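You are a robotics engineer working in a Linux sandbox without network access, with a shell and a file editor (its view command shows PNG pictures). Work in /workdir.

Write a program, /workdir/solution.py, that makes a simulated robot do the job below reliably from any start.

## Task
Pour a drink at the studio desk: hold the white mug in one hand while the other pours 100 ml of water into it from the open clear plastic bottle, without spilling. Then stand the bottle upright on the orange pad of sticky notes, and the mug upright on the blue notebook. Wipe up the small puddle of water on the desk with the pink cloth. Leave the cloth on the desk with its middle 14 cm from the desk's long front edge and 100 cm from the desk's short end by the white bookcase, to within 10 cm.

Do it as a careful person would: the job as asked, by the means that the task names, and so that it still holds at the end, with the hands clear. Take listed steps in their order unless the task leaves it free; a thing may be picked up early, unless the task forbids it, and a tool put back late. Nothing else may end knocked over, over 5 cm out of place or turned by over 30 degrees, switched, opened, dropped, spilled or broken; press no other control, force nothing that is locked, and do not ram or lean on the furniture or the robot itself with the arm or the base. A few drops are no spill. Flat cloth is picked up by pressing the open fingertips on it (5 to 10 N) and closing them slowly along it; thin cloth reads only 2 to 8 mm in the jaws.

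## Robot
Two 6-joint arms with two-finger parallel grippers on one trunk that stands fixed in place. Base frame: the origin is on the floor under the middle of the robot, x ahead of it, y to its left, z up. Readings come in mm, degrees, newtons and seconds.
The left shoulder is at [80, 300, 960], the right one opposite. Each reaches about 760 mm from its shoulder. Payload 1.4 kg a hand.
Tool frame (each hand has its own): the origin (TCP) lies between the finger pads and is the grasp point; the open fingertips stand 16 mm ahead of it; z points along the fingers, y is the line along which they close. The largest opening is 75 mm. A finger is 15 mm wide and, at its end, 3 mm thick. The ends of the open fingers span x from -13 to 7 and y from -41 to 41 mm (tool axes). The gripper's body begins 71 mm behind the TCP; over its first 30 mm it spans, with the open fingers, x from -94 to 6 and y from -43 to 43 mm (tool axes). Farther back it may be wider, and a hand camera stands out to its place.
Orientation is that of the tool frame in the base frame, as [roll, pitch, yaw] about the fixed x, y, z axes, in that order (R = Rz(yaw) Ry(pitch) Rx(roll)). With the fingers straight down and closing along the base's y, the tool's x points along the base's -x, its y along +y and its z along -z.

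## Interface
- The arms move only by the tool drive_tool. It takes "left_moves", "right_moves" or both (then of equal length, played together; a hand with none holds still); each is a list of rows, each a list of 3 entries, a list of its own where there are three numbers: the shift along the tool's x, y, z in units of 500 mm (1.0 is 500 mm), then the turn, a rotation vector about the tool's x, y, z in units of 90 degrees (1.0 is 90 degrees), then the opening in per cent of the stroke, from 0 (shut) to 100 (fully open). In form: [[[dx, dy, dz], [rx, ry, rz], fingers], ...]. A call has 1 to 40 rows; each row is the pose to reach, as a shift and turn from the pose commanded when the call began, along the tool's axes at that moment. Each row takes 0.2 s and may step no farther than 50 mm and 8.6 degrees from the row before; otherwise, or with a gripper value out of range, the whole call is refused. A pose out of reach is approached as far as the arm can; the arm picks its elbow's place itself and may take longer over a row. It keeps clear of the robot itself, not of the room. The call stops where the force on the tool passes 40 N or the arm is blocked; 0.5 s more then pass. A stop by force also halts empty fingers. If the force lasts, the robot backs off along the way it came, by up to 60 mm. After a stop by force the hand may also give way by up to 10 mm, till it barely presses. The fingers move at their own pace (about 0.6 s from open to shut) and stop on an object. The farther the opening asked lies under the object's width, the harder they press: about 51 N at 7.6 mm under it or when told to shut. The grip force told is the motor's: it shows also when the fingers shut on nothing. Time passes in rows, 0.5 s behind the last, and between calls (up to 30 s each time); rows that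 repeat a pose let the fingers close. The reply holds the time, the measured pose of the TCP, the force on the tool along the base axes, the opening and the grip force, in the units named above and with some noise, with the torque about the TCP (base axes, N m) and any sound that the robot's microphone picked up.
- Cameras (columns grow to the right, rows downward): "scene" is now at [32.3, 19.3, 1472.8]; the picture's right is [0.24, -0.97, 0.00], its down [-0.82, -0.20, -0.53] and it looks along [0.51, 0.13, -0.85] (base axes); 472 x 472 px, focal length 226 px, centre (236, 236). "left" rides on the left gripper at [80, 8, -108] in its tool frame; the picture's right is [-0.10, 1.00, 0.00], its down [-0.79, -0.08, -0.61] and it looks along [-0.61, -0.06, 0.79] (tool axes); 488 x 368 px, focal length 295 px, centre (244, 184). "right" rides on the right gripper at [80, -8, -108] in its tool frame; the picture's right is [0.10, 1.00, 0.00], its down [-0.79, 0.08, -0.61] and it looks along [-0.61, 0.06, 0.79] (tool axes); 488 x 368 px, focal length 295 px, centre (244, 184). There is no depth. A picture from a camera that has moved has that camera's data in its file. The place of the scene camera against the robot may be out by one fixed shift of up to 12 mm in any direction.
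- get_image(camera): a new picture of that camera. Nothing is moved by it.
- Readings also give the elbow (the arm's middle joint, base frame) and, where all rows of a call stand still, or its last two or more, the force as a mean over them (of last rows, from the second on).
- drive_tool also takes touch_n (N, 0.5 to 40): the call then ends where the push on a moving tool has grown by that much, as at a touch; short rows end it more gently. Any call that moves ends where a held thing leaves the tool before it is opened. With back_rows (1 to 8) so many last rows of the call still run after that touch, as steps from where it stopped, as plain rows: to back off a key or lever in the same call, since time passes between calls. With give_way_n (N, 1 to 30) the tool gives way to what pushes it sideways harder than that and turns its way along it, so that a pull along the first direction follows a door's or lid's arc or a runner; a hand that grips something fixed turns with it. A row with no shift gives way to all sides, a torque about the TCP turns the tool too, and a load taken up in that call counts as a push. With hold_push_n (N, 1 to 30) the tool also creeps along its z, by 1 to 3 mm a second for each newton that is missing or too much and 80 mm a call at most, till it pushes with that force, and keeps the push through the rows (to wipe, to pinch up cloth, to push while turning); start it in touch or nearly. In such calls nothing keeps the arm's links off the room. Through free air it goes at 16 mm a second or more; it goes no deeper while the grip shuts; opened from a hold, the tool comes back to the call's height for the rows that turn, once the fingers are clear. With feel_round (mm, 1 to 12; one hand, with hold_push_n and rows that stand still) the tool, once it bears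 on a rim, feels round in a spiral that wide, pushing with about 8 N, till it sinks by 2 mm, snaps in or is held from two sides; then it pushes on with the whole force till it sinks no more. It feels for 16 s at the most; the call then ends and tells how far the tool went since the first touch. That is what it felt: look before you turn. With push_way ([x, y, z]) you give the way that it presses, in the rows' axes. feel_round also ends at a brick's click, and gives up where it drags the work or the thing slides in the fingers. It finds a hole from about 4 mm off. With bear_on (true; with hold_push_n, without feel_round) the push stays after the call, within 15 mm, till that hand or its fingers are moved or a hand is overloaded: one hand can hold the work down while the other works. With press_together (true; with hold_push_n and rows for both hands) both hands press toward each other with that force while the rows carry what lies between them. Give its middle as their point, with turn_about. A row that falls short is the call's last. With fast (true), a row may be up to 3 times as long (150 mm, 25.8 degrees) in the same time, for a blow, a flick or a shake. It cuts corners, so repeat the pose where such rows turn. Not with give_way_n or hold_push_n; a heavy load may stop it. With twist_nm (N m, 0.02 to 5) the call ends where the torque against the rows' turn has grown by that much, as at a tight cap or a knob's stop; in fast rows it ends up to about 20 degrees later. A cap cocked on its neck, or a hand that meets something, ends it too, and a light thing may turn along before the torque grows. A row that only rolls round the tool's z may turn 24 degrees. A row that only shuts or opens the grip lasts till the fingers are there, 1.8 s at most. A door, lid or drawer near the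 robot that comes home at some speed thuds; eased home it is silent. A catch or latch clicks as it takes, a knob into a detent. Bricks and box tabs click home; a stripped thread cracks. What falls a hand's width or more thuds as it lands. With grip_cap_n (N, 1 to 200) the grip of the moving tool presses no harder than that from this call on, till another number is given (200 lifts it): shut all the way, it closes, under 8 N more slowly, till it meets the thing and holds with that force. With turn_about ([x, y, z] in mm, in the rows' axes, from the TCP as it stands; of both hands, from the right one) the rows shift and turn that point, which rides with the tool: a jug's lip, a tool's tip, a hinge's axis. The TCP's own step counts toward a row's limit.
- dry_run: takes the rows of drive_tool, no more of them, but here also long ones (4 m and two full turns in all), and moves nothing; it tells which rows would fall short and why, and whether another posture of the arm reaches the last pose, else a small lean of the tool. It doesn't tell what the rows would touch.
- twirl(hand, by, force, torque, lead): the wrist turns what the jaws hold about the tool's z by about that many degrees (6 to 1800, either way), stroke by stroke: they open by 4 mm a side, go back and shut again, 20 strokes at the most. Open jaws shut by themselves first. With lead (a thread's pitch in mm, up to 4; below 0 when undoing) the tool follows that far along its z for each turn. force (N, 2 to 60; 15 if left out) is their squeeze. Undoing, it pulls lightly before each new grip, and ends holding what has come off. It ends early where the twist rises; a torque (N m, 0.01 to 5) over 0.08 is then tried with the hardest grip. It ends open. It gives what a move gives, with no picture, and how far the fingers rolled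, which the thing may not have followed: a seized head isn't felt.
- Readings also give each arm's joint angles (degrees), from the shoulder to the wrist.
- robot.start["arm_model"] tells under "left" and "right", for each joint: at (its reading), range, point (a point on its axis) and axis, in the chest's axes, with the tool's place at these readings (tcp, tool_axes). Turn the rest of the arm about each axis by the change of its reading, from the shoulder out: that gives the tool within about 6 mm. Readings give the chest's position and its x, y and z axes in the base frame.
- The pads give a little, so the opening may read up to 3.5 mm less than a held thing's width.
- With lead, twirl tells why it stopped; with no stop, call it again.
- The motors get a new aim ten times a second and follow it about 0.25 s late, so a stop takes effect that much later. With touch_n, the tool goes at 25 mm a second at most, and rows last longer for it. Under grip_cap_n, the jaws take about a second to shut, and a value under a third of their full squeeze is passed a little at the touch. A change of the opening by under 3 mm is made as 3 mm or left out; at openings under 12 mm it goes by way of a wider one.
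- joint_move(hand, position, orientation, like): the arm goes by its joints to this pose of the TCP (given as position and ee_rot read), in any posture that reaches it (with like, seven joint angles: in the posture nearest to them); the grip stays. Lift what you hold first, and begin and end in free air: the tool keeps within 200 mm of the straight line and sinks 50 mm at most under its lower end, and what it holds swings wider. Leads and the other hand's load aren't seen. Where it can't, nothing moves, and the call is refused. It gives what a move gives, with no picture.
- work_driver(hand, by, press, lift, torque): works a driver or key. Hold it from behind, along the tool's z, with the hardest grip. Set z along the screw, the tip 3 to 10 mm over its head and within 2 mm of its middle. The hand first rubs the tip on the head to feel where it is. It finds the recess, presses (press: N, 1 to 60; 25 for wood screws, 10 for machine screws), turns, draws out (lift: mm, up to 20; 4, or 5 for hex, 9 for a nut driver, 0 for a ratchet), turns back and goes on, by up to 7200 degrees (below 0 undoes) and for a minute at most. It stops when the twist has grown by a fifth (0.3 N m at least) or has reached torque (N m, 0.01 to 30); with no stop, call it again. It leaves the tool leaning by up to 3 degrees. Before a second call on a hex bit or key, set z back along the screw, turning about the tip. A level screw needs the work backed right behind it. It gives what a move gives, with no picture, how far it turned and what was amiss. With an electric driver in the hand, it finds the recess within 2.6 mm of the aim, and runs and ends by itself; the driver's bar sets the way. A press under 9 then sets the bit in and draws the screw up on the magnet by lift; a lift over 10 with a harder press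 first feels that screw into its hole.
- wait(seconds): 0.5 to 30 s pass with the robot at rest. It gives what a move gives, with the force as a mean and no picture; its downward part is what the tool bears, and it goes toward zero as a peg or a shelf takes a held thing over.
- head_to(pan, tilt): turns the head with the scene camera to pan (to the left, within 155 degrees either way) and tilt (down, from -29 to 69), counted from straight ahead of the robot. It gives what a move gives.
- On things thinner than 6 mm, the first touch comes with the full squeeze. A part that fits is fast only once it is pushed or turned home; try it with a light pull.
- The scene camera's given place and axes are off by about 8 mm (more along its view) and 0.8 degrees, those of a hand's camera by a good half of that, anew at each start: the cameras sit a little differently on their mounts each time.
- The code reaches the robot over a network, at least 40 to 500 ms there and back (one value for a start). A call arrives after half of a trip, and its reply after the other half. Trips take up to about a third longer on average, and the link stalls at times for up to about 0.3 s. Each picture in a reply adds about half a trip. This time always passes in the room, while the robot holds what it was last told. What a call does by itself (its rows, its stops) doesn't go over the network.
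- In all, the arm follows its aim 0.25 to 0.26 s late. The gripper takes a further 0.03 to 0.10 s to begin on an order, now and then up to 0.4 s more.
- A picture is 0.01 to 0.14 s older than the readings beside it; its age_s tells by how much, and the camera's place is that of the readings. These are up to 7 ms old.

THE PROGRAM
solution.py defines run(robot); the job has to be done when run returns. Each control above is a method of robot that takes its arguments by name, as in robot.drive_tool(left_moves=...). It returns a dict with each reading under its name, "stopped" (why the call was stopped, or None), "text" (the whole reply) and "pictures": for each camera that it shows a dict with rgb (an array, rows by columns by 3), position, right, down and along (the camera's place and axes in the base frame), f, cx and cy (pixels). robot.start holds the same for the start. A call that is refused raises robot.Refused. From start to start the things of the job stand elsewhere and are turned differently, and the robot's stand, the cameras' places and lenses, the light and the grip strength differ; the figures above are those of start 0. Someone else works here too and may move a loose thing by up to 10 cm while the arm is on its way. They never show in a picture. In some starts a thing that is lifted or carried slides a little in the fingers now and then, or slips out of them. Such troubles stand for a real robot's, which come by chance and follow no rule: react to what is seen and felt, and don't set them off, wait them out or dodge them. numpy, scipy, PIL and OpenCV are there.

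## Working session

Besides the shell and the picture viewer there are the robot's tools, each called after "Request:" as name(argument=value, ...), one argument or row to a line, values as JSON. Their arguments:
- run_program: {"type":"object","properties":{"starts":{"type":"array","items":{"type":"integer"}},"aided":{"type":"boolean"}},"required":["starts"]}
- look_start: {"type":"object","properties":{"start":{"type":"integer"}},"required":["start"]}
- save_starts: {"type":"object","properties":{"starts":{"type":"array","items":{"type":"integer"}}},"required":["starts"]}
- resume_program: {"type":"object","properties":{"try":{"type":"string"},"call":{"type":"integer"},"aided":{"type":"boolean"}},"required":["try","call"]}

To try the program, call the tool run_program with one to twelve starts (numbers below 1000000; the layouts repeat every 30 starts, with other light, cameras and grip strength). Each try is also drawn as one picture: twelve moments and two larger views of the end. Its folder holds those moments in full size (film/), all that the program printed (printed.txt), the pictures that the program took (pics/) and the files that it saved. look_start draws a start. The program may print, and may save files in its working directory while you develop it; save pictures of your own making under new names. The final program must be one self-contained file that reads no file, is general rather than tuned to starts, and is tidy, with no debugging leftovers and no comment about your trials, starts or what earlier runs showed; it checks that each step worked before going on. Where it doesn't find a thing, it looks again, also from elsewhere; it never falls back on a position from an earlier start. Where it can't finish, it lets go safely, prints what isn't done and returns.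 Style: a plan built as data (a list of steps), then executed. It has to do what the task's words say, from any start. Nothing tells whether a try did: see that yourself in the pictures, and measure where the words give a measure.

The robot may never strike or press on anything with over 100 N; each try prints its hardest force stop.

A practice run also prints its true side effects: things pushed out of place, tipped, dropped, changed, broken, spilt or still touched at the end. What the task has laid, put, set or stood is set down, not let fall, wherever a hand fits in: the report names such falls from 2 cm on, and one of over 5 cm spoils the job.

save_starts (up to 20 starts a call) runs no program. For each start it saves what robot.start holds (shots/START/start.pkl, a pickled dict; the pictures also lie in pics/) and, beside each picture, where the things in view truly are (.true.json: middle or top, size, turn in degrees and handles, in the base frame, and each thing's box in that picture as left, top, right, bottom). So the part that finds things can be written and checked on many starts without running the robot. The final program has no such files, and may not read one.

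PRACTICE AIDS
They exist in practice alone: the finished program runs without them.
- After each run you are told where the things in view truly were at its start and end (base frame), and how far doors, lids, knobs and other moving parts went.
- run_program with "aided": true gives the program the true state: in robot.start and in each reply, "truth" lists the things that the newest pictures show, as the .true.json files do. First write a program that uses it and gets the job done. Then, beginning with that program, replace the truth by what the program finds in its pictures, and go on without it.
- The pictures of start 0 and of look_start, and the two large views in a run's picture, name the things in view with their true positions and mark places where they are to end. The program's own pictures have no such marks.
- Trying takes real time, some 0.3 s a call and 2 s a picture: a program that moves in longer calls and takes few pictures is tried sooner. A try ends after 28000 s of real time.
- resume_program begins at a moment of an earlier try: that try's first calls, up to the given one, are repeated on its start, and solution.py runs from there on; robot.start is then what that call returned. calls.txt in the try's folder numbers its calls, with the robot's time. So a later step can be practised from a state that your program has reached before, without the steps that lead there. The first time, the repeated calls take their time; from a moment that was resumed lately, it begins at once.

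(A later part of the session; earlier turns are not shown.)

View /workdir/v/l.png

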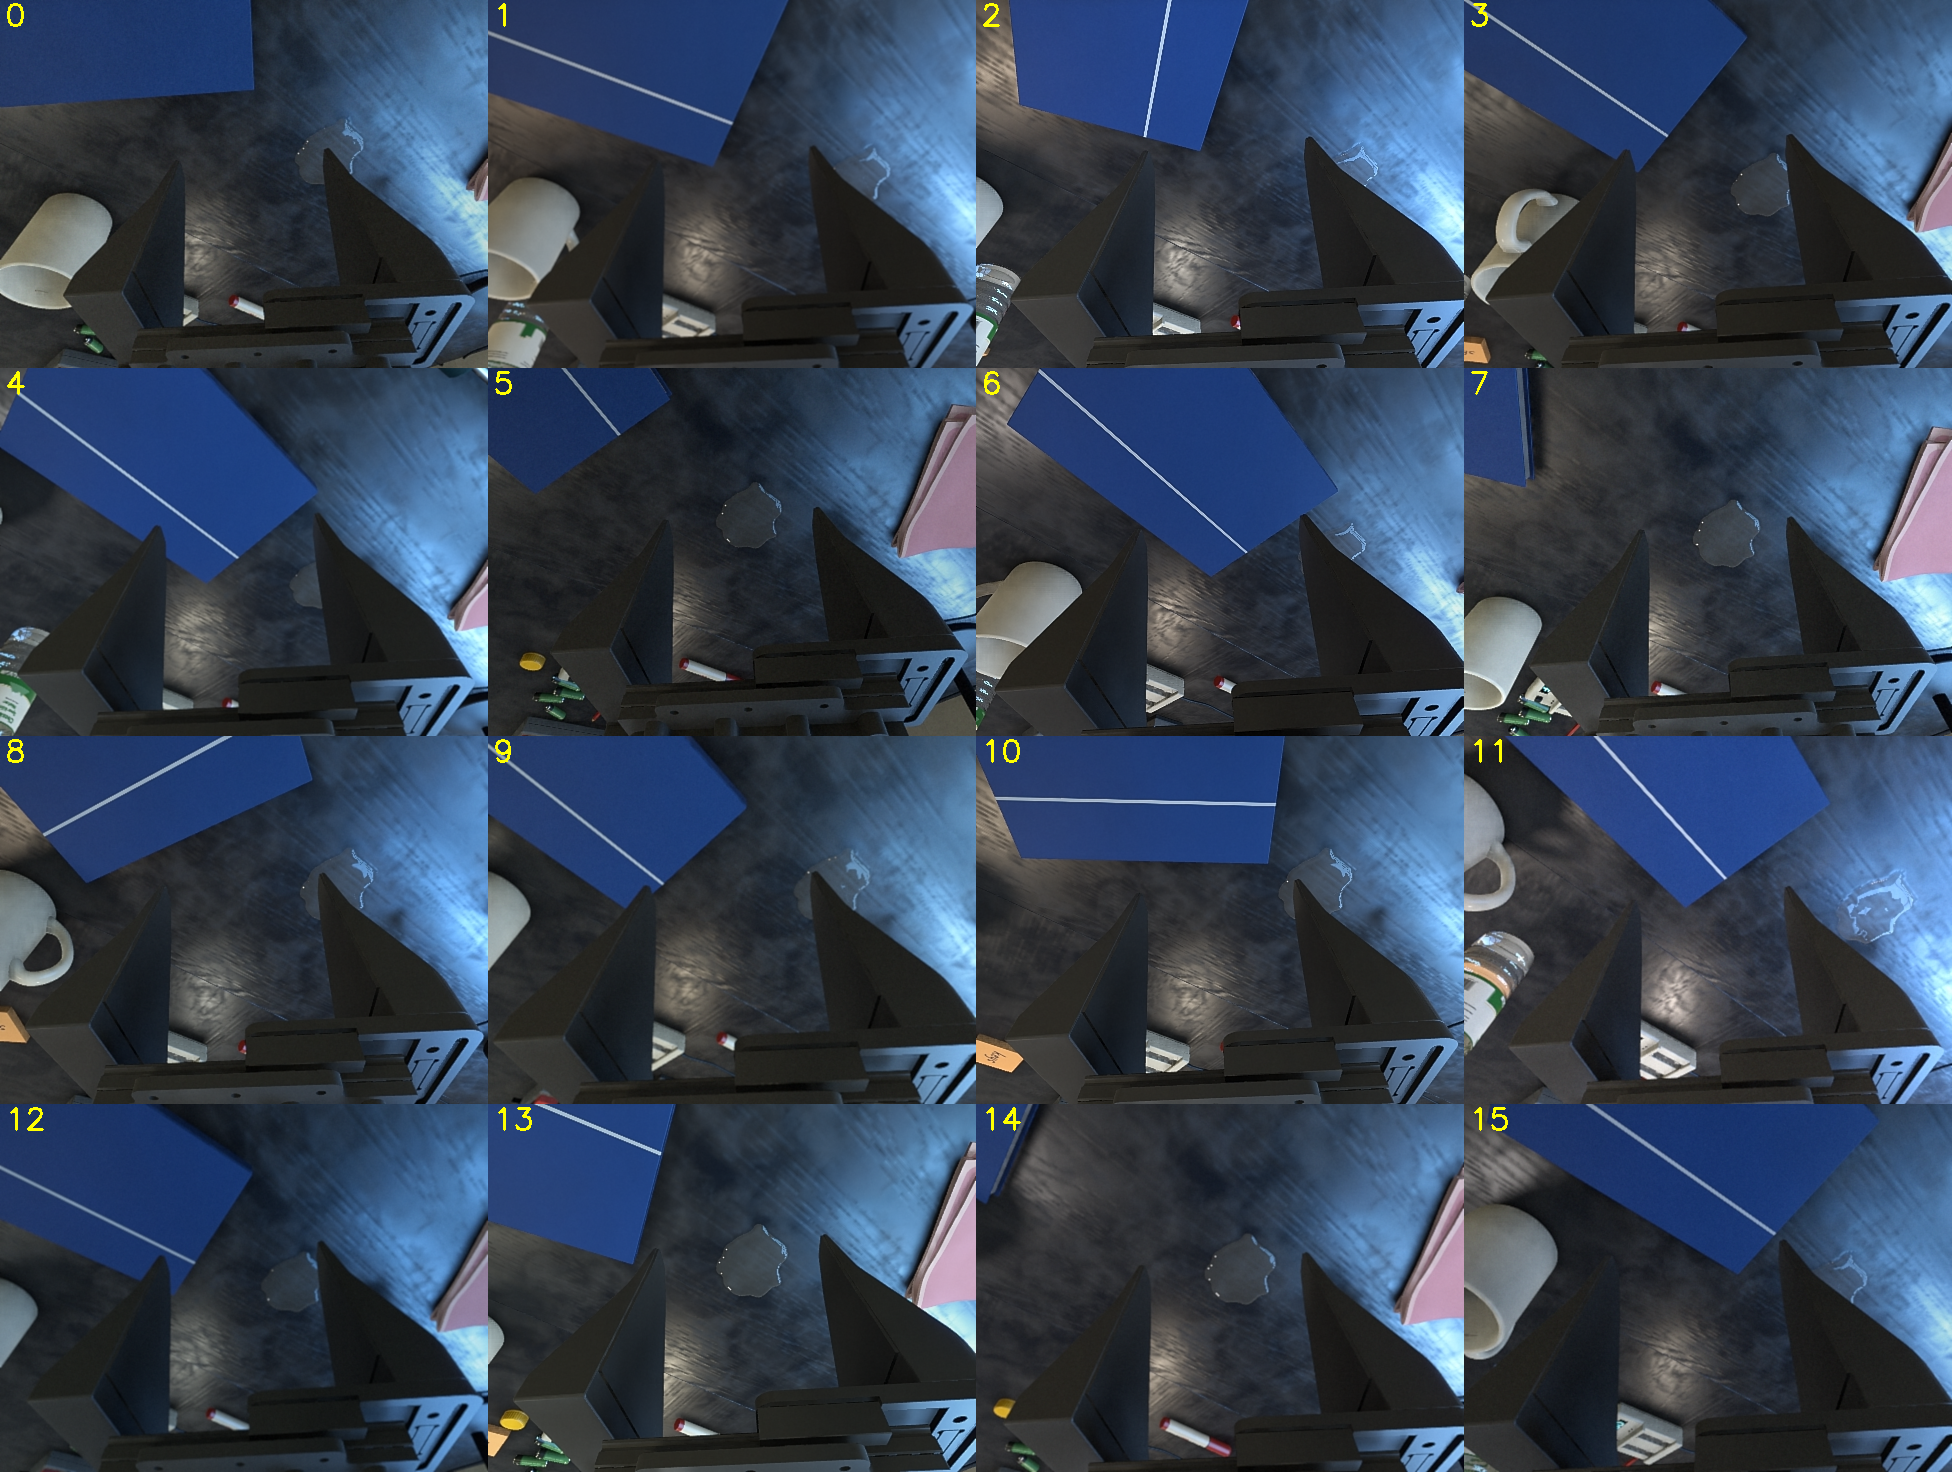

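```bash
cd /workdir; mkdir -p dev; cat > dev/base.py <<'E'
import numpy as np, cv2, pickle, time
from scipy.spatial.transform import Rotation as Rot
np.set_printoptions(precision=1, suppress=True, linewidth=200)

def pose(R, p):
    T = np.eye(4); T[:3, :3] = R; T[:3, 3] = p
    return T
def rotv(v): return Rot.from_rotvec(np.asarray(v, float), degrees=True).as_matrix()
def Rx(a): return rotv([a, 0, 0])
def Ry(a): return rotv([0, a, 0])
def Rz(a): return rotv([0, 0, a])
DOWN = np.diag([-1., 1., -1.])
def toolR(yaw, pitch=90., roll=0.):
    "fingers point along heading yaw, pitch below the horizon"
    return Rz(yaw) @ Ry(pitch - 90.) @ DOWN @ Rz(roll)
def readT(r, h):
    return pose(Rot.from_euler('xyz', r[h + '_ee_rot'], degrees=True).as_matrix(), r[h + '_position'])
def logR(R): return Rot.from_matrix(R).as_rotvec(degrees=True)

class Kin:
    def __init__(s, start, h):
        m = start['arm_model'][h]; k = [0, 1, 3, 4, 5, 6]
        c = np.array(start['chest position'])
        s.q0 = np.array(m['at'])[k]; s.lim = np.array(m['range'])[k]
        s.p = np.array(m['point'])[k] + c; s.a = np.array(m['axis'])[k]
        s.a /= np.linalg.norm(s.a, axis=1)[:, None]
        s.T0 = pose(Rot.from_matrix(np.array(m['tool_axes']).T).as_matrix(), np.array(m['tcp']) + c)
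    def fk(s, q, full=False):
        R = np.eye(3); t = np.zeros(3); P = []; A = []
        for i in range(6):
            P.append(R @ s.p[i] + t); A.append(R @ s.a[i])
            Ri = cv2.Rodrigues(s.a[i] * np.radians(q[i] - s.q0[i]))[0]
            t = R @ (s.p[i] - Ri @ s.p[i]) + t; R = R @ Ri
        T = pose(R, t) @ s.T0
        return (T, np.array(P), np.array(A)) if full else T
    def ik(s, T, q=None, n=60):
        q = (s.q0 if q is None else np.array(q, float)).copy()
        for _ in range(n):
            F, P, A = s.fk(q, True)
            e = np.r_[T[:3, 3] - F[:3, 3], 200 * cv2.Rodrigues(T[:3, :3] @ F[:3, :3].T)[0].ravel()]
            if np.abs(e).max() < 0.05: break
            J = np.vstack([np.cross(A, F[:3, 3] - P).T, 200 * A.T])
            d = np.degrees(np.linalg.solve(J.T @ J + 30 * np.eye(6), J.T @ e))
            q = np.clip(q + d * min(1, 20 / np.abs(d).max()), s.lim[:, 0], s.lim[:, 1])
        return q, np.linalg.norm(e)

class Bot:
    def __init__(s, robot):
        s.rb = robot; s.r = robot.start; s.log = [('start', None, robot.start)]
        s.open = {h: (100. if s.r[h + '_width'] > 70 else 0.) for h in ('left', 'right')}
        s.verbose = True
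    def T(s, h): return readT(s.r, h)
    def call(s, name, tag='', **kw):
        r = getattr(s.rb, name)(**kw)
        s.log.append((name + ':' + tag, kw, r))
        if 'left_position' in r: s.r = r
        return r
    def show(s, h, tag=''):
        r = s.r
        print(len(s.log) - 1, tag, h, 't', r['clock'], r[h + '_position'], r[h + '_ee_rot'], 'F', r[h + '_ft_force'], 'M', r[h + '_wrist_torque'], 'w', r[h + '_width'], r[h + '_grip_force'], 'q', r[h + '_joint angles'], r['stopped'] or '')
    def rows(s, h, T, n, opening):
        A = s.T(h); D = np.linalg.inv(A) @ T; rv = logR(D[:3, :3])
        u = (1 - np.cos(np.pi * np.arange(1, n + 1) / n)) / 2
        return [[list(D[:3, 3] * k / 500), list(rv * k / 90), float(opening)] for k in u]
    def move(s, v=200., w=30., tag='', hold=0, **kw):
        tg = {h: kw.pop(h) for h in ('left', 'right') if h in kw}
        n = 1
        for h, T in tg.items():
            D = np.linalg.inv(s.T(h)) @ T
            n = max(n, np.linalg.norm(D[:3, 3]) * 1.58 / (0.2 * v), np.linalg.norm(logR(D[:3, :3])) * 1.58 / (0.2 * w))
        n = min(40 - hold, int(np.ceil(n)))
        for h, T in tg.items():
            R = s.rows(h, T, n, s.open[h]); kw[h + '_moves'] = R + [R[-1]] * hold
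        r = s.call('drive_tool', tag, **kw)
        if s.verbose:
            for h, T in tg.items():
                D = s.T(h); s.show(h, tag); print('    err', D[:3, 3] - T[:3, 3], logR(D[:3, :3] @ T[:3, :3].T))
        return r
    def grip(s, h, o, n=4, **kw):
        s.open[h] = o
        r = s.call('drive_tool', 'grip', **{h + '_moves': [[[0, 0, 0], [0, 0, 0], float(o)]] * n}, **kw)
        s.show(h, 'grip'); return r
    def pic(s, c, tag=''):
        r = s.call('get_image', tag, camera=c); return r['pictures'][c]
    def truth(s, name):
        for _, _, r in s.log[::-1]:
            for t in (r.get('truth') or []):
                if t['name'] == name: return t
    def save(s): pickle.dump(s.log, open('log.pkl', 'wb'))
E
cat > dev/e1.py <<'E'
def run(robot):
    b = Bot(robot)
    try:
        print(type(robot.start.get('truth')), str(robot.start.get('truth'))[:1500])
        print([k for k in dir(robot) if not k.startswith('_')])
        r = b.move(left=pose(toolR(0), [394, 300, 1000]), right=pose(toolR(0), [394, -300, 1000]))
        print(r['text']); print(r.keys(), r['pictures'].keys())
        r = b.call('get_image', camera='left'); print(r['text']); print(r.keys(), r['pictures'].keys())
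        r = b.call('dry_run', right_moves=[[[-1, 0, 0], [0, 0, 0], 100]]); print(r['text']); print(r.keys())
        r = b.call('wait', seconds=0.5); print(r['text'])
        r = b.call('head_to', pan=20, tilt=50); print(r['text'], r['pictures'].keys())
        b.pic('scene')
        bot = np.array(b.truth('water bottle')['centre'])
        yaw = np.degrees(np.arctan2(bot[1] + 300, bot[0] - 60))
        d = np.array([np.cos(np.radians(yaw)), np.sin(np.radians(yaw)), 0])
        for back, z, pitch in [(100, 1000, 60), (110, 940, 45), (100, 900, 30), (80, 870, 20), (60, 870, 10)]:
            p = bot - d * back; p[2] = z
            b.move(right=pose(toolR(yaw, pitch), p)); b.move(right=pose(toolR(yaw, pitch), p))
            b.pic('right'); b.pic('scene')
        mug = np.array(b.truth('mug')['centre'])
        for dx, dy, z in [(-60, 30, 1000), (-30, 30, 920)]:
            p = mug + [dx, dy, 0]; p[2] = z
            b.move(left=pose(toolR(0), p)); b.move(left=pose(toolR(0), p))
            b.pic('left')
    finally:
        b.save()
E
cat dev/base.py dev/e1.py > solution.py; python3 - <<'E'
import sys; sys.path.insert(0,'/workdir/dev')
from base import *
st=pickle.load(open('/workdir/shots/0/start.pkl','rb'))
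k=Kin(st,'right'); print(k.fk(k.q0)-readT(st,'right'))
bot=np.array([556,-87,856.]); yaw = np.degrees(np.arctan2(bot[1] + 300, bot[0] - 60)); d = np.array([np.cos(np.radians(yaw)), np.sin(np.radians(yaw)), 0])
for back, z, pitch in [(100, 1000, 60), (110, 940, 45), (100, 900, 30), (80, 870, 20), (60, 870, 10),(0,870,10),(0,870,20)]:
    p = bot - d * back; p[2] = z
    print(k.ik(pose(toolR(yaw,pitch),p)))
# camera mounts
for s in range(12):
    st=pickle.load(open(f'/workdir/shots/{s}/start.pkl','rb'))
    for h in ('left','right'):
        p=st['pictures'][h]; C=pose(np.array([p['right'],p['down'],p['along']]).T,p['position']); M=np.linalg.inv(readT(st,h))@C
        print(s,h,M[:3,3],(M[:3,2]*100),p['f'],end=' | ')
    print(st['pictures']['scene']['position'])
E
```

```text
[[ 0.  -0.  -0.   0.1]
 [-0.  -0.  -0.   0.2]
 [ 0.  -0.   0.   0. ]
 [ 0.   0.   0.   0. ]]
(array([23.2, 19.1, 80. , 50.9, 90. ,  0. ]), np.float64(0.021410534006165015))
(array([ 23.2,   7. , 115.5,  12.5,  90. ,   0. ]), np.float64(0.0026248830315821793))
(array([ 23.2,   8.9, 135. , -23.9,  90. ,   0. ]), np.float64(0.0004115614313530023))
(array([ 23.2,  20.9, 140.5, -51.5,  90. ,   0. ]), np.float64(0.008895876488578699))
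(array([ 23.2,  30.4, 140.7, -71.1,  90. ,   0. ]), np.float64(0.019836833186383736))
(array([ 23.2,  37.2, 125.2, -62.4,  90. ,   0. ]), np.float64(0.00158051066541565))
(array([ 23.2,  32.6, 119.8, -42.3,  90. ,   0. ]), np.float64(0.0008494553413804435))
0 left [  79.1    8.9 -107.9] [-60.9  -5.9  79.1] 294.7 | 0 right [  80.    -7.9 -107.1] [-60.9   6.   79.1] 294.7 | [  32.3   19.3 1472.8]
1 left [  80.9    7.8 -108.1] [-60.8  -5.9  79.2] 294.7 | 1 right [  79.5   -7.9 -107.4] [-60.8   6.   79.1] 294.7 | [  29.9   25.7 1472.2]
2 left [  79.6    6.6 -108. ] [-61.   -5.9  79. ] 294.7 | 2 right [  80.3   -7.3 -107.2] [-61.   6.  79.] 294.7 | [  26.    25.6 1468.7]
3 left [  79.6    6.7 -108. ] [-61.   -5.9  79.1] 294.7 | 3 right [  80.2   -7.5 -107.5] [-61.   6.  79.] 294.7 | [  40.7   20.6 1482. ]
4 left [  80.5    8.8 -108.2] [-60.9  -6.   79.1] 294.7 | 4 right [  79.3   -7.7 -107.1] [-60.9   5.9  79.1] 294.7 | [  33.    31.9 1477.3]
5 left [  78.8    7.2 -107.9] [-61.   -5.8  79. ] 294.7 | 5 right [  80.4   -8.  -107.3] [-61.   6.  79.] 294.7 | [  25.8   15.9 1466.2]
6 left [  80.     7.2 -108.1] [-60.8  -6.1  79.2] 294.7 | 6 right [  80.    -7.3 -107.4] [-60.8   5.9  79.2] 294.7 | [  25.    26.7 1468.2]
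7 left [  80.     7.8 -106.9] [-60.8  -5.9  79.1] 294.7 | 7 right [  79.6   -7.5 -107. ] [-60.9   6.   79.1] 294.7 | [  33.6   23.4 1475.1]
8 left [  79.     9.  -107.9] [-61.   -5.9  79.1] 294.7 | 8 right [  80.    -8.  -107.2] [-61.    6.1  79. ] 294.7 | [  24.9   29.9 1469.2]
9 left [  79.4    8.5 -108.1] [-61.   -6.1  79. ] 294.7 | 9 right [  79.7   -8.1 -107.4] [-61.    5.9  79. ] 294.7 | [  34.7   19.1 1475. ]
10 left [  79.9    7.  -107.9] [-60.9  -6.1  79.1] 294.7 | 10 right [  79.8   -7.4 -107.1] [-61.    5.9  79.1] 294.7 | [  35.4   28.5 1478.5]
11 left [  78.7    7.9 -108.1] [-61.   -5.8  79. ] 294.7 | 11 right [  80.4   -7.8 -107.2] [-61.1   6.   78.9] 294.7 | [  30.8   33.6 1475.9]
```

Request:
run_program(
  starts=[0],
  aided=true,
)

```text
start 0: the program ran to its end; ended at 24 s after 32 calls; force stops 0; side effects: none; picture: runs/003_start0/film.png
truly, at the start (base frame, mm): mug middle [552.0, 83.0, 797.0], turned -36.0 degrees; water bottle middle [556.0, -87.0, 856.0], turned -129.0 degrees; sticky notes middle [677.0, -265.0, 755.0], turned -46.0 degrees; blue notebook middle [321.0, 206.0, 758.0], turned 178.0 degrees; pink microfibre cloth middle [481.0, 629.0, 756.0], its own corners [[393.0, 558.0, 752.0], [403.0, 554.0, 754.0], [404.0, 554.0, 757.0], [399.0, 569.0, 763.0]], 28% lying open; desk side leaf top [750.0, -198.0, 750.0], turned -45.0 degrees; notebook cover middle [321.0, 206.0, 767.0], turned to -0.0 degrees (shut 0.0, open 178.0); ratchet screwdriver middle [259.0, 434.0, 768.0], turned -123.0 degrees; fourth encoder knob middle [243.0, 644.0, 870.0], turned to -0.0 degrees (shut -140.0, open 140.0); fifteenth encoder knob middle [177.0, 615.0, 828.0], turned to -0.0 degrees (shut -140.0, open 140.0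); seventh encoder knob middle [209.0, 646.0, 856.0], turned to -0.0 degrees (shut -140.0, open 140.0); third encoder knob middle [225.0, 662.0, 870.0], turned to -0.0 degrees (shut -140.0, open 140.0); battery charger middle [735.0, 127.0, 765.0], turned -45.0 degrees; knob controller middle [199.0, 654.0, 832.0], turned -46.0 degrees; fourteenth encoder knob middle [159.0, 633.0, 828.0], turned to -0.0 degrees (shut -140.0, open 140.0); tenth encoder knob middle [175.0, 649.0, 842.0], turned to -0.0 degrees (shut -140.0, open 140.0)
truly, at the end (base frame, mm): mug middle [552.0, 83.0, 797.0], turned -36.0 degrees; water bottle middle [556.0, -87.0, 856.0], turned -129.0 degrees; sticky notes middle [677.0, -265.0, 755.0], turned -46.0 degrees; blue notebook middle [321.0, 206.0, 758.0], turned 178.0 degrees; pink microfibre cloth middle [481.0, 629.0, 756.0], its own corners [[393.0, 558.0, 752.0], [403.0, 554.0, 754.0], [404.0, 554.0, 757.0], [399.0, 569.0, 763.0]], 28% lying open; desk side leaf top [750.0, -198.0, 750.0], turned -45.0 degrees; notebook cover middle [321.0, 206.0, 767.0], turned to -0.0 degrees (shut 0.0, open 178.0); lid middle [693.0, 28.0, 756.0], turned -45.0 degrees; charger switch middle [723.0, 83.0, 775.0], slid to 0.0 (shut 0.0, open 10.0); rechargeable cell middle [766.0, 47.0, 757.0], turned -59.0 degrees; battery charger middle [735.0, 127.0, 765.0], turned -45.0 degrees; ratchet screwdriver middle [259.0, 434.0, 768.0], turned -123.0 degrees; rechargeable cell middle [813.0, -10.0, 757.0], turned -24.0 degrees; rechargeable cell middle [805.0, 32.0, 757.0], turned -39.0 degrees; battery charger plug middle [787.0, 179.0, 760.0], turned -45.0 degrees; rechargeable cell middle [871.0, -30.0, 757.0], turned -83.0 degrees
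truly, parts that move: notebook cover turns from 0 (shut) to 178 (open) degrees: -0 at the start, -0 to -0 on the way, -0 at the end; fourth encoder knob turns from -140 (shut) to 140 (open) degrees: -0 at the start, -0 to -0 on the way, -0 at the end; fifteenth encoder knob turns from -140 (shut) to 140 (open) degrees: -0 at the start, -0 to -0 on the way, -0 at the end; seventh encoder knob turns from -140 (shut) to 140 (open) degrees: -0 at the start, -0 to -0 on the way, -0 at the end; third encoder knob turns from -140 (shut) to 140 (open) degrees: -0 at the start, -0 to -0 on the way, -0 at the end; fourteenth encoder knob turns from -140 (shut) to 140 (open) degrees: -0 at the start, -0 to -0 on the way, -0 at the end; tenth encoder knob turns from -140 (shut) to 140 (open) degrees: -0 at the start, -0 to -0 on the way, -0 at the end; sixth encoder knob turns from -140 (shut) to 140 (open) degrees: -0 at the start, -0 to -0 on the way, -0 at the end
.2, 19.1, 0.0, 79.9, 50.8, 90.1, -0.3] 
    err [ 1.1 -0.7  0.7] [-0.2 -0.3  0.1]
11  right t 9.9 [455.2, -129.4, 939.7] [-180.0, 44.9, -156.6] F [6.0, 2.9, 1.5] M [-0.04, 0.15, -0.04] w 75.1 0.0 q [23.3, 7.2, 0.0, 115.4, 12.5, 90.0, -0.1] 
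    err [ 0.3  1.  -0.3] [-0.   0.1  0.2]
12  right t 10.7 [454.7, -129.9, 938.7] [-179.9, 44.8, -156.6] F [4.0, 1.1, 0.6] M [-0.02, 0.0, 0.03] w 75.1 0.0 q [23.4, 7.2, 0.0, 115.5, 12.5, 90.1, 0.0] 
    err [-0.2  0.5 -1.3] [-0.1  0.2  0.1]
15  right t 12.7 [464.4, -126.7, 908.3] [179.6, 61.1, -157.2] F [0.5, 1.2, 2.2] M [0.02, 0.09, -0.01] w 75.1 0.0 q [23.1, 7.6, 0.0, 135.2, -24.0, 89.9, 0.2] 
    err [ 0.3 -0.2  8.3] [ 0.6 -0.9 -0.1]
16  right t 13.6 [463.1, -126.2, 898.5] [179.9, 59.8, -156.8] F [-1.7, -0.9, 1.3] M [0.03, 0.07, -0.03] w 75.1 0.0 q [23.3, 9.0, 0.0, 135.2, -24.0, 90.0, 0.1] 
    err [-1.   0.3 -1.5] [-0.   0.2  0. ]
19  right t 15.2 [484.9, -117.5, 871.0] [179.2, 70.1, -157.7] F [-0.2, 0.7, 1.7] M [0.01, 0.14, -0.07] w 75.1 0.1 q [23.2, 21.1, 0.0, 140.0, -51.2, 90.0, 0.3] 
    err [2.4 1.1 1. ] [ 0.3  0.  -0.2]
20  right t 16.0 [483.2, -119.5, 869.3] [-178.6, 69.9, -155.3] F [1.0, 0.6, 0.6] M [0.02, 0.0, -0.04] w 75.1 0.0 q [23.1, 21.1, 0.0, 140.4, -51.4, 89.9, -0.6] 
    err [ 0.7 -0.9 -0.7] [-0.5 -0.1  0.1]
23  right t 17.6 [499.7, -112.0, 870.2] [-179.2, 79.6, -155.9] F [-1.0, 0.1, 2.7] M [-0.02, 0.01, -0.06] w 75.1 0.0 q [23.1, 29.8, 0.0, 141.0, -70.5, 89.9, -0.2] 
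    err [-1.2 -1.3  0.2] [-0.3  0.3  0.1]
24  right t 18.4 [499.6, -110.6, 868.3] [-179.0, 80.0, -155.7] F [-0.9, -0.9, 1.1] M [0.02, 0.05, 0.02] w 75.1 0.1 q [23.3, 30.7, 0.0, 141.0, -71.7, 90.0, -0.2] 
    err [-1.3  0.1 -1.7] [-0.2 -0.1  0.1]
27  left t 20.0 [413.1, 262.7, 1001.3] [179.8, 0.4, -180.0] F [1.6, 0.0, 0.5] M [-0.03, 0.03, -0.06] w 75.1 0.0 q [5.4, 29.6, 0.0, 62.1, 87.9, 90.2, 5.4] 
    err [-78.9 149.7   1.3] [ 0.2 -0.4  0. ]
28  left t 21.0 [415.5, 254.6, 1000.7] [-179.9, 0.5, -179.9] F [-5.2, 2.1, -2.8] M [-0.01, 0.03, 0.0] w 75.1 0.1 q [6.4, 30.3, 0.0, 61.3, 87.9, 90.0, 6.5] 
    err [-76.5 141.6   0.7] [-0.1 -0.5  0.1]
30  left t 22.7 [446.2, 213.4, 975.1] [-179.8, 0.3, 180.0] F [-4.4, 1.2, -0.9] M [-0.01, 0.03, -0.04] w 75.1 0.0 q [11.4, 40.4, 0.0, 50.8, 88.4, 89.9, 11.3] 
    err [-75.8 100.4  55.1] [-0.2 -0.3 -0. ]
31  left t 23.7 [455.4, 198.7, 967.6] [-179.7, 1.0, 179.9] F [-1.7, 1.6, -0.7] M [0.03, 0.06, -0.09] w 75.1 0.0 q [13.0, 43.1, 0.0, 47.8, 88.0, 89.9, 12.8] 
    err [-66.6  85.7  47.6] [-0.3 -1.  -0.1]
```

```bash
cd /workdir; ls runs runs/003_start0 runs/003_start0/pics; head -c 3500 runs/003_start0/printed.txt | tail -c 2000; sed -n 2,200p runs/003_start0/printed.txt | grep -v "^left_\|^right_" | head -40 | cut -c1-400; cat > dev/mont.py <<'E'
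import sys,pickle,cv2,numpy as np,glob
def load(n):
    return pickle.load(open(glob.glob(f'/workdir/runs/{int(n):03d}_*/log.pkl')[0],'rb'))
def mont(ims,cols,out,w=None):
    if w: ims=[cv2.resize(i,(w,int(i.shape[0]*w/i.shape[1])),interpolation=cv2.INTER_CUBIC if w>i.shape[1] else cv2.INTER_AREA) for i in ims]
    H=max(i.shape[0] for i in ims); W=max(i.shape[1] for i in ims)
    rows=(len(ims)+cols-1)//cols; M=np.zeros((rows*H,min(cols,len(ims))*W,3),np.uint8)
    for k,i in enumerate(ims):
        if i.ndim==2: i=np.dstack([i]*3)
        M[k//cols*H:k//cols*H+i.shape[0],k%cols*W:k%cols*W+i.shape[1]]=i
    cv2.imwrite(out,M)
def lab(im,t):
    im=np.ascontiguousarray(im); cv2.putText(im,str(t),(4,16),0,0.55,(0,255,255),1,cv2.LINE_AA); return im
if __name__=='__main__':
    L=load(sys.argv[1]); cams=sys.argv[2].split(','); cols=int(sys.argv[3]); w=int(sys.argv[4])
    sel=eval(sys.argv[5]) if len(sys.argv)>5 else range(1,len(L))
    ims=[]
    for i in sel:
        if i>=len(L): break
        n,kw,r=L[i]
        for c,p in (r.get('pictures') or {}).items():
            if c in cams: ims.append(lab(p['rgb'][:,:,::-1].copy(),f'{i} {n.split(":")[-1]}'))
    print(len(ims)); mont(ims,cols,'/workdir/v/m.png',w or None)
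E
python3 dev/mont.py 3 right 3 640
```

```text
runs:
003_start0

runs/003_start0:
calls.txt
film
film.png
log.pkl
pics
printed.txt
solution.py

runs/003_start0/pics:
000_left.json
000_left.png
000_right.json
000_right.png
000_scene.json
000_scene.png
002_left.json
002_left.png
006_scene.json
006_scene.png
009_right.json
009_right.png
010_scene.json
010_scene.png
013_right.json
013_right.png
014_scene.json
014_scene.png
017_right.json
017_right.png
018_scene.json
018_scene.png
021_right.json
021_right.png
022_scene.json
022_scene.png
025_right.json
025_right.png
026_scene.json
026_scene.png
029_left.json
029_left.png
033_left.json
033_left.png
es': 'turns', '
['Refused', 'start']
1  left t 1.6 [393.3, 300.7, 994.3] [179.7, -0.8, 179.8] F [-3.2, 1.6, -3.8] M [0.04, -0.06, -0.01] w 75.1 0.1 q [0.0, 24.8, 0.0, 71.1, 84.9, 90.3, -0.2] 
    err [-0.7  0.7 -5.7] [ 0.3  0.8 -0.2]
1  right t 1.6 [394.4, -297.8, 996.6] [179.7, -0.5, -179.8] F [-0.3, 0.7, -0.5] M [0.03, -0.04, 0.02] w 75.1 0.1 q [0.2, 24.8, 0.0, 70.6, 85.1, 89.7, 0.1] 
    err [ 0.4  2.2 -3.4] [0.3 0.5 0.2]
clock: 1.6
left_position: [393.3, 300.7, 994.3]
left_ee_rot: [179.7, -0.8, 179.8]
left_ft_force: [-3.2, 1.6, -3.8]
left_wrist_torque: [0.04, -0.06, -0.01]
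left_width: 75.1
left_grip_force: 0.1
left_joint angles: [0.0, 24.8, 0.0, 71.1, 84.9, 90.3, -0.2]
left_elbow: [190.9, 299.9, 1199.9]
right_position: [394.4, -297.8, 996.6]
right_ee_rot: [179.7, -0.5, -179.8]
right_ft_force: [-0.3, 0.7, -0.5]
right_wrist_torque: [0.03, -0.04, 0.02]
right_width: 75.1
right_grip_force: 0.1
right_joint angles: [0.2, 24.8, 0.0, 70.6, 85.1, 89.7, 0.1]
right_elbow: [191.2, -298.9, 1199.8]
left joints allow a turn about the tool's z of: [120.0, -120.0]
right joints allow a turn about the tool's z of: [120.0, -120.0]
chest position: [0.1, 0.0, 960.0]
chest axes: [[1.0, 0.0, 0.0], [0.0, 1.0, 0.0], [0.0, 0.0, 1.0]]
head pan, tilt: [13.8, 58.1]
dict_keys(['stopped', 'text', 'clock', 'left_position', 'left_ee_rot', 'left_ft_force', 'left_wrist_torque', 'left_width', 'left_grip_force', 'left_joint angles', 'left_elbow', 'right_position', 'right_ee_rot', 'right_ft_force', 'right_wrist_torque', 'right_width', 'right_grip_force', 'right_joint angles', 'right_elbow', "left joints allow a turn about the tool's z of", "right joints allow a turn about the tool's z of", 'chest position', 'chest axes', 'head pan, tilt', 'truth', 'pictures']) dict_keys([])
taken
dict_keys(['stopped', 'text', 'taken', 'truth', 'pictures']) dict_keys(['left'])
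right hand would fall short: row 1 (row 1: joint 4 at its end (1 is at the shoulder); short by 478.0 mm and 0.0 degrees; no clear posture reache['Refused', 'start']
1  left t 1.6 [393.3, 300.7, 994.3] [179.7, -0.8, 179.8] F [-3.2, 1.6, -3.8] M [0.04, -0.06, -0.01] w 75.1 0.1 q [0.0, 24.8, 0.0, 71.1, 84.9, 90.3, -0.2] 
    err [-0.7  0.7 -5.7] [ 0.3  0.8 -0.2]
1  right t 1.6 [394.4, -297.8, 996.6] [179.7, -0.5, -179.8] F [-0.3, 0.7, -0.5] M [0.03, -0.04, 0.02] w 75.1 0.1 q [0.2, 24.8, 0.0, 70.6, 85.1, 89.7, 0.1] 
    err [ 0.4  2.2 -3.4] [0.3 0.5 0.2]
clock: 1.6
left joints allow a turn about the tool's z of: [120.0, -120.0]
right joints allow a turn about the tool's z of: [120.0, -120.0]
chest position: [0.1, 0.0, 960.0]
chest axes: [[1.0, 0.0, 0.0], [0.0, 1.0, 0.0], [0.0, 0.0, 1.0]]
head pan, tilt: [13.8, 58.1]
dict_keys(['stopped', 'text', 'clock', 'left_position', 'left_ee_rot', 'left_ft_force', 'left_wrist_torque', 'left_width', 'left_grip_force', 'left_joint angles', 'left_elbow', 'right_position', 'right_ee_rot', 'right_ft_force', 'right_wrist_torque', 'right_width', 'right_grip_force', 'right_joint angles', 'right_elbow', "left joints allow a turn about the tool's z of", "right joints allow a turn 
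taken
dict_keys(['stopped', 'text', 'taken', 'truth', 'pictures']) dict_keys(['left'])
right hand would fall short: row 1 (row 1: joint 4 at its end (1 is at the shoulder); short by 478.0 mm and 0.0 degrees; no clear posture reaches the last pose from here)
dict_keys(['stopped', 'text', 'right hand would fall short', 'truth', 'pictures'])
clock: 3.0
chest position: [0.1, 0.0, 960.0]
chest axes: [[1.0, 0.0, 0.0], [0.0, 1.0, 0.0], [0.0, 0.0, 1.0]]
head pan, tilt: [13.8, 58.1]
clock: 4.2
chest position: [0.1, 0.0, 960.0]
chest axes: [[1.0, 0.0, 0.0], [0.0, 1.0, 0.0], [0.0, 0.0, 1.0]]
head pan, tilt: [19.9, 50.1] dict_keys([])
7  right t 7.3 [463.6, -128.1, 999.8] [-179.8, 29.7, -157.1] F [-1.1, -0.8, -2.1] M [0.09, 0.02, 0.02] w 75.1 0.0 q [23.2, 19.1, 0.0, 79.9, 51.2, 90.4, 0.3] 
    err [-0.5 -1.6 -0.2] [-0.3  0.2 -0.4]
8  right t 8.1 [465.2, -127.2, 1000.7] [-179.7, 30.2, -156.5] F [3.6, 1.5, 2.1] M [-0.07, 0.08, -0.04] w 75.1 0.0 q [23.2, 19.1, 0.0, 79.9, 50.8, 90.1, -0.3] 
    err [ 1.1 -0.7  0.7] [-0.2 -0.3  0.1]
11  right t 9.9 [455.2, -129.4, 939.7] [-180.0, 44.9, -156.6] F [6.0, 2.9, 1.5] M [-0.04, 0.15, -0.04] w 75.1 0.0 q [23.3, 7.2, 0.0, 115.4, 12.5, 90.0, -0.1] 
    err [ 0.3  1.  -0.3] [-0.   0.1  0.2]
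12  right t 10.7 [454.7, -129.9, 938.7] [-179.9, 44.8, -156.6] F [4.0, 1.1, 0.6] M [-0.02, 0.0, 0.03] w 75.1 0.0 q [23.4, 7.2, 0.0, 115.5, 12.5, 90.1, 0.0] 
    err [-0.2  0.5 -1.3] [-0.1  0.2  0.1]
15  right t 12.7 [464.4, -126.7, 908.3] [179.6, 61.1, -157.2] F [0.5, 1.2, 2.2] M [0.02, 0.09, -0.01] w 75.1 0.0 q [23.1, 7.6, 0.0, 135.2, -24.0, 89.9, 0.2] 
    err [ 0.3 -0.2  8.3] [ 0.6 -0.9 -0.1]
16  right t 13.6 [463.1, -126.2, 898.5] [179.9, 59.8, -156.8] F [-1.7, -0.9, 1.3] M [0.03, 0.07, -0.03] w 75.1 0.0 q [23.3, 9.0, 0.0, 135.2, -24.0, 90.0, 0.1] 
    err [-1.   0.3 -1.5] [-0.   0.2  0. ]
19  right t 15.2 [484.9, -117.5, 871.0] [179.2, 70.1, -157.7] F [-0.2, 0.7, 1.7] M [0.01, 0.14, -0.07] w 75.1 0.1 q [23.2, 21.1, 0.0, 140.0, -51.2, 90.0, 0.3] 
    err [2.4 1.1 1. ] [ 0.3  0.  -0.2]
20  right t 16.0 [483.2, -119.5, 869.3] [-178.6, 69.9, -155.3] F [1.0, 0.6, 0.6] M [0.02, 0.0, -0.04] w 75.1 0.0 q [23.1, 21.1, 0.0, 140.4, -51.4, 89.9, -0.6] 
    err [ 0.7 -0.9 -0.7] [-0.5 -0.1  0.1]
5
```

View /workdir/v/m.png

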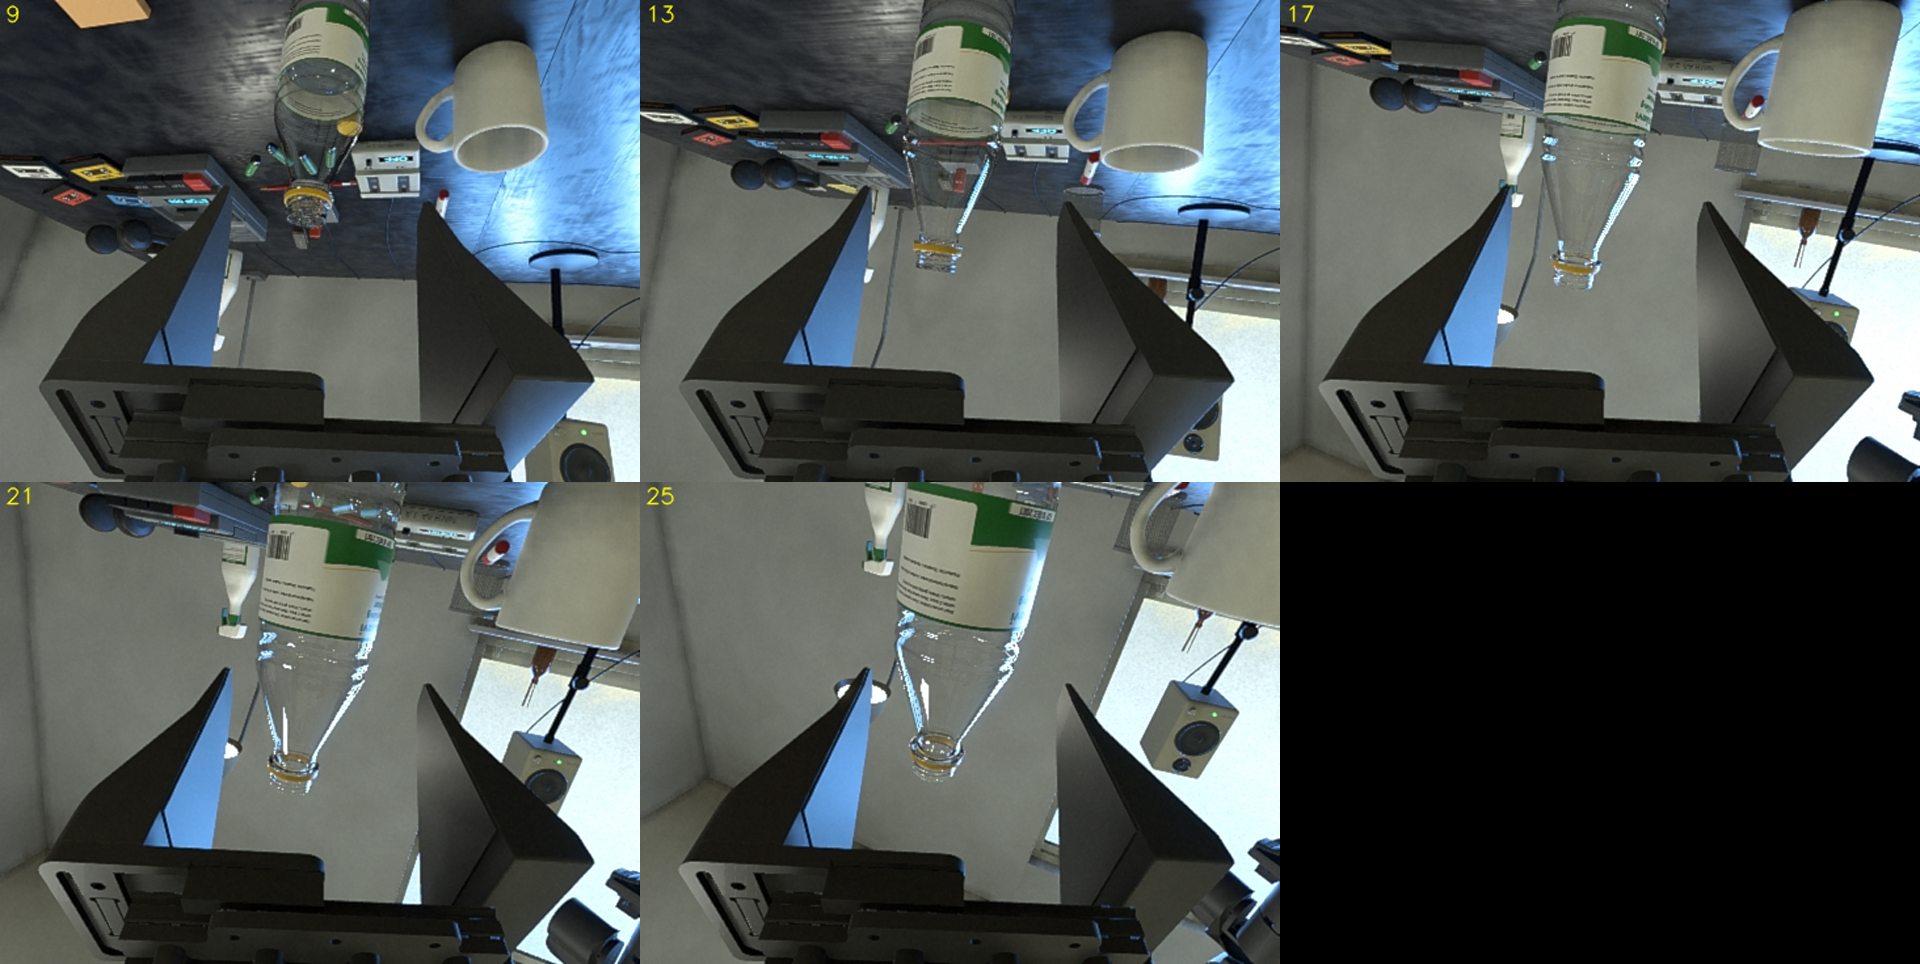

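```bash
cd /workdir; cat >> dev/mont.py <<'E'
def camT(p):
    T=np.eye(4); T[:3,:3]=np.array([p['right'],p['down'],p['along']]).T; T[:3,3]=p['position']; return T
def proj(p,P,T=None):
    T=camT(p) if T is None else T
    c=(np.atleast_2d(P)-T[:3,3])@T[:3,:3]
    return np.c_[p['cx']+p['f']*c[:,0]/c[:,2],p['cy']+p['f']*c[:,1]/c[:,2]],c[:,2]
def circ(c,r,z,n=48):
    a=np.linspace(0,2*np.pi,n); return np.c_[c[0]+r*np.cos(a),c[1]+r*np.sin(a),np.full(n,z)]
def rect(t,z):
    a=np.radians(t['yaw']); u=np.array([np.cos(a),np.sin(a)]); v=np.array([-u[1],u[0]]); c=np.array(t['centre'][:2])
    return np.array([[*(c+u*t['size'][0]/2*i+v*t['size'][1]/2*j),z] for i,j in [(1,1),(1,-1),(-1,-1),(-1,1),(1,1)]])
def draw(im,p,P,k=1,col=(0,0,255),T=None):
    uv,d=proj(p,P,T)
    if (d>5).all(): cv2.polylines(im,[np.round(uv*k*16-8).astype(np.int32)],False,col,1,cv2.LINE_AA,4)
def up(p,k): return cv2.resize(p['rgb'][:,:,::-1],None,fx=k,fy=k,interpolation=cv2.INTER_CUBIC)
def mugaxis(t):
    a=np.radians(t['yaw']); return np.array(t['centre'][:2])-19*np.array([np.cos(a),np.sin(a)])
E
python3 - <<'E'
import sys; sys.path.insert(0,'/workdir/dev')
from mont import *
L=load(3); T={t['name']:t for t in L[0][2]['truth']}
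print(T['mug'],T['water bottle'])
ims=[]
for i,c in [(0,'left'),(9,'right'),(17,'right'),(25,'right'),(2,'left'),(33,'left')]:
    p=L[i][2]['pictures'][c]; im=up(p,1.3)
    m=mugaxis(T['mug']); b=T['water bottle']['centre']
    for P in [circ(m,39,845),circ(m,39,750),circ(b,32,750),circ(b,14,963),circ(b,32,850),rect(T['sticky notes'],760),rect(T['blue notebook'],767)]: draw(im,p,P,1.3)
    H=np.eye(4)
    M=np.linalg.inv(camT(p))
    sg=1 if c=='left' else -1
    al=np.array([-.61,-.06*sg,.79]); ri=np.array([-.1*sg,1,0]); C=np.eye(4); C[:3,:3]=np.array([ri,np.cross(al,ri),al]).T; C[:3,3]=[80,8*sg,-108]
    for y in (-37.5,37.5): draw(im,p,np.array([[-8,y,16],[7,y,16],[7,y,0],[-8,y,0],[-8,y,16]]),1.3,(0,255,0),C)
    ims.append(lab(im,i))
mont(ims,3,'/workdir/v/m.png')
E
```

```text
{'name': 'mug', 'centre': [552.0, 83.0, 797.0], 'size': [116.0, 78.0, 95.0], 'yaw': -36.0, 'tilt': 0, 'foot_top_z': [750.0, 845.0], 'handles': [[596.0, 52.0, 805.0]]} {'name': 'water bottle', 'centre': [556.0, -87.0, 856.0], 'size': [64.0, 64.0, 213.0], 'yaw': -129.0, 'tilt': 0, 'foot_top_z': [750.0, 963.0]}Traceback (most recent call last):
  File "<stdin>", line 7, in <module>
IndexError: list index out of range
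```

View /workdir/v/m.png

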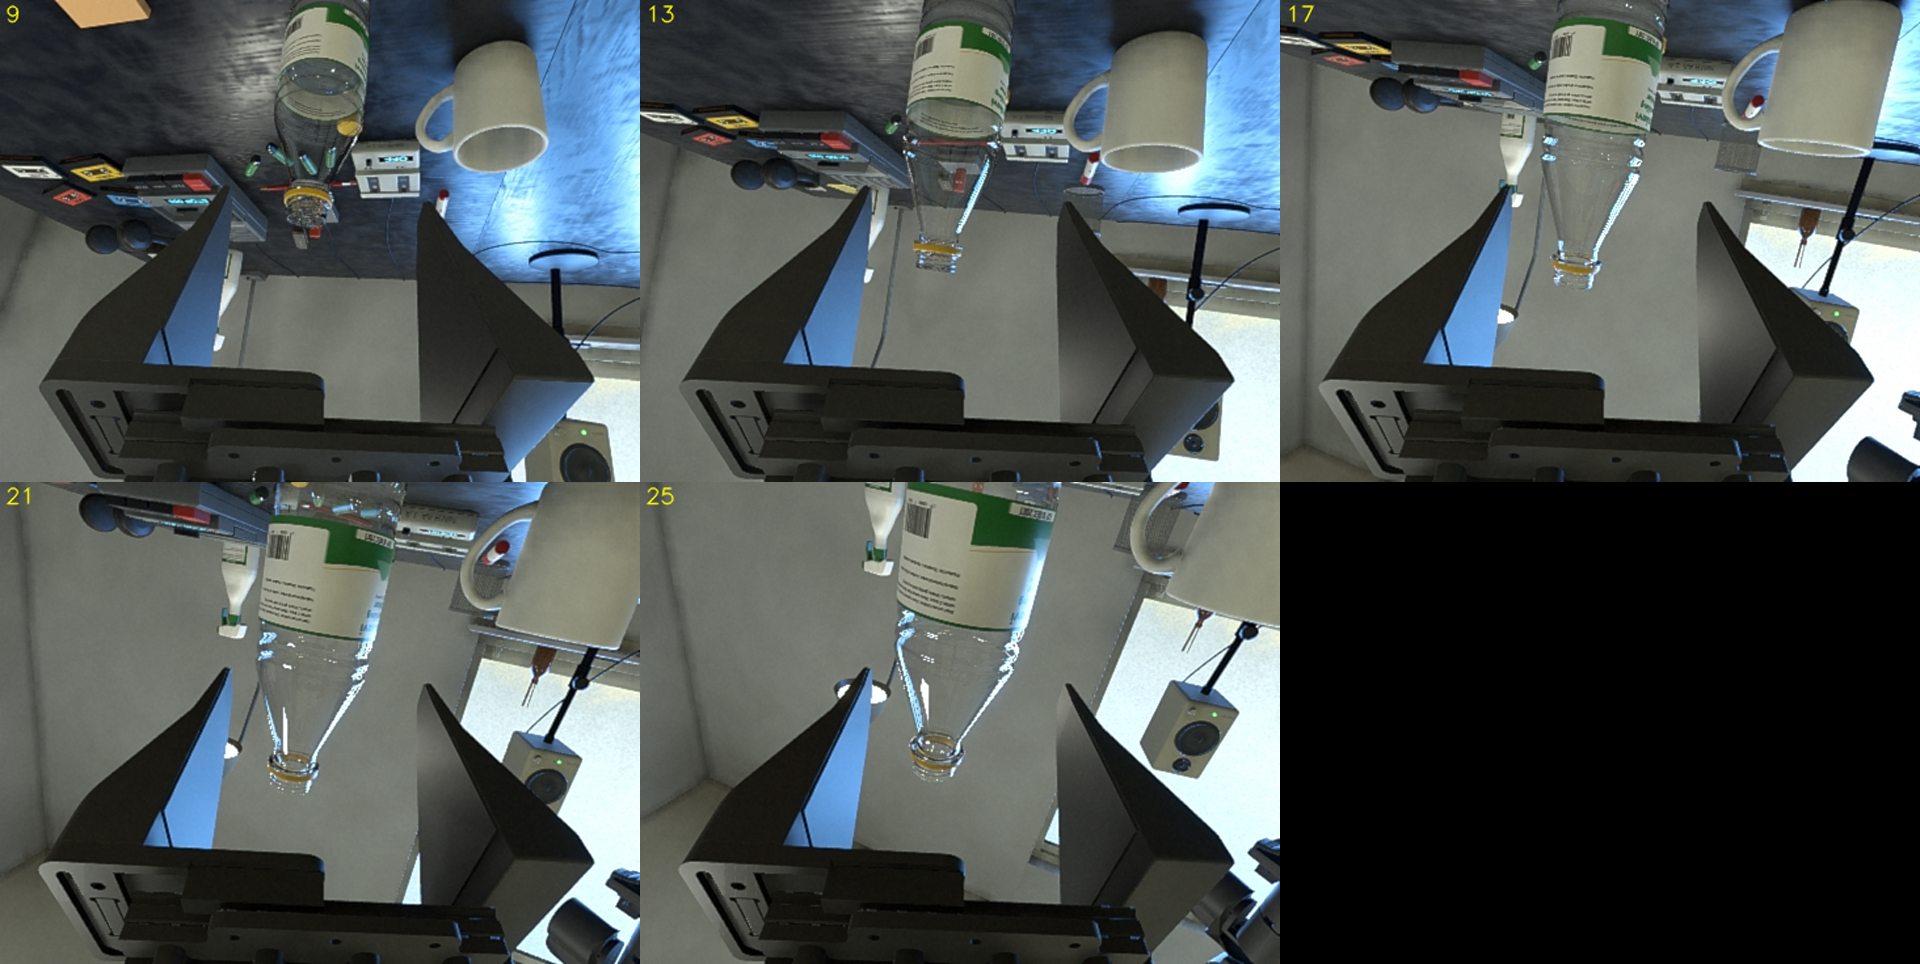

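```bash
cd /workdir; python3 - <<'E'
import sys; sys.path.insert(0,'/workdir/dev')
from mont import *
L=load(3); T={t['name']:t for t in L[0][2]['truth']}
ims=[]
for i,c in [(0,'left'),(9,'right'),(17,'right'),(25,'right'),(2,'left'),(32,'left')]:
    p=L[i][2]['pictures'][c]; im=up(p,1.1)
    m=mugaxis(T['mug']); b=T['water bottle']['centre']
    for P in [circ(m,39,845),circ(m,39,750),circ(b,32,750),circ(b,14,963),circ(b,32,850),rect(T['sticky notes'],760),rect(T['blue notebook'],767)]: draw(im,p,P,1.1)
    sg=1 if c=='left' else -1
    al=np.array([-.61,-.06*sg,.79]); ri=np.array([-.1*sg,1,0]); C=np.eye(4); C[:3,:3]=np.array([ri,np.cross(al,ri),al]).T; C[:3,3]=[80,8*sg,-108]
    for y in (-37.5,37.5): draw(im,p,np.array([[-8,y,16],[7,y,16],[7,y,0],[-8,y,0],[-8,y,16]]),1.1,(0,255,0),C)
    ims.append(lab(im,i))
mont(ims,3,'/workdir/v/m.png')
E
```

```text
(no output)
```

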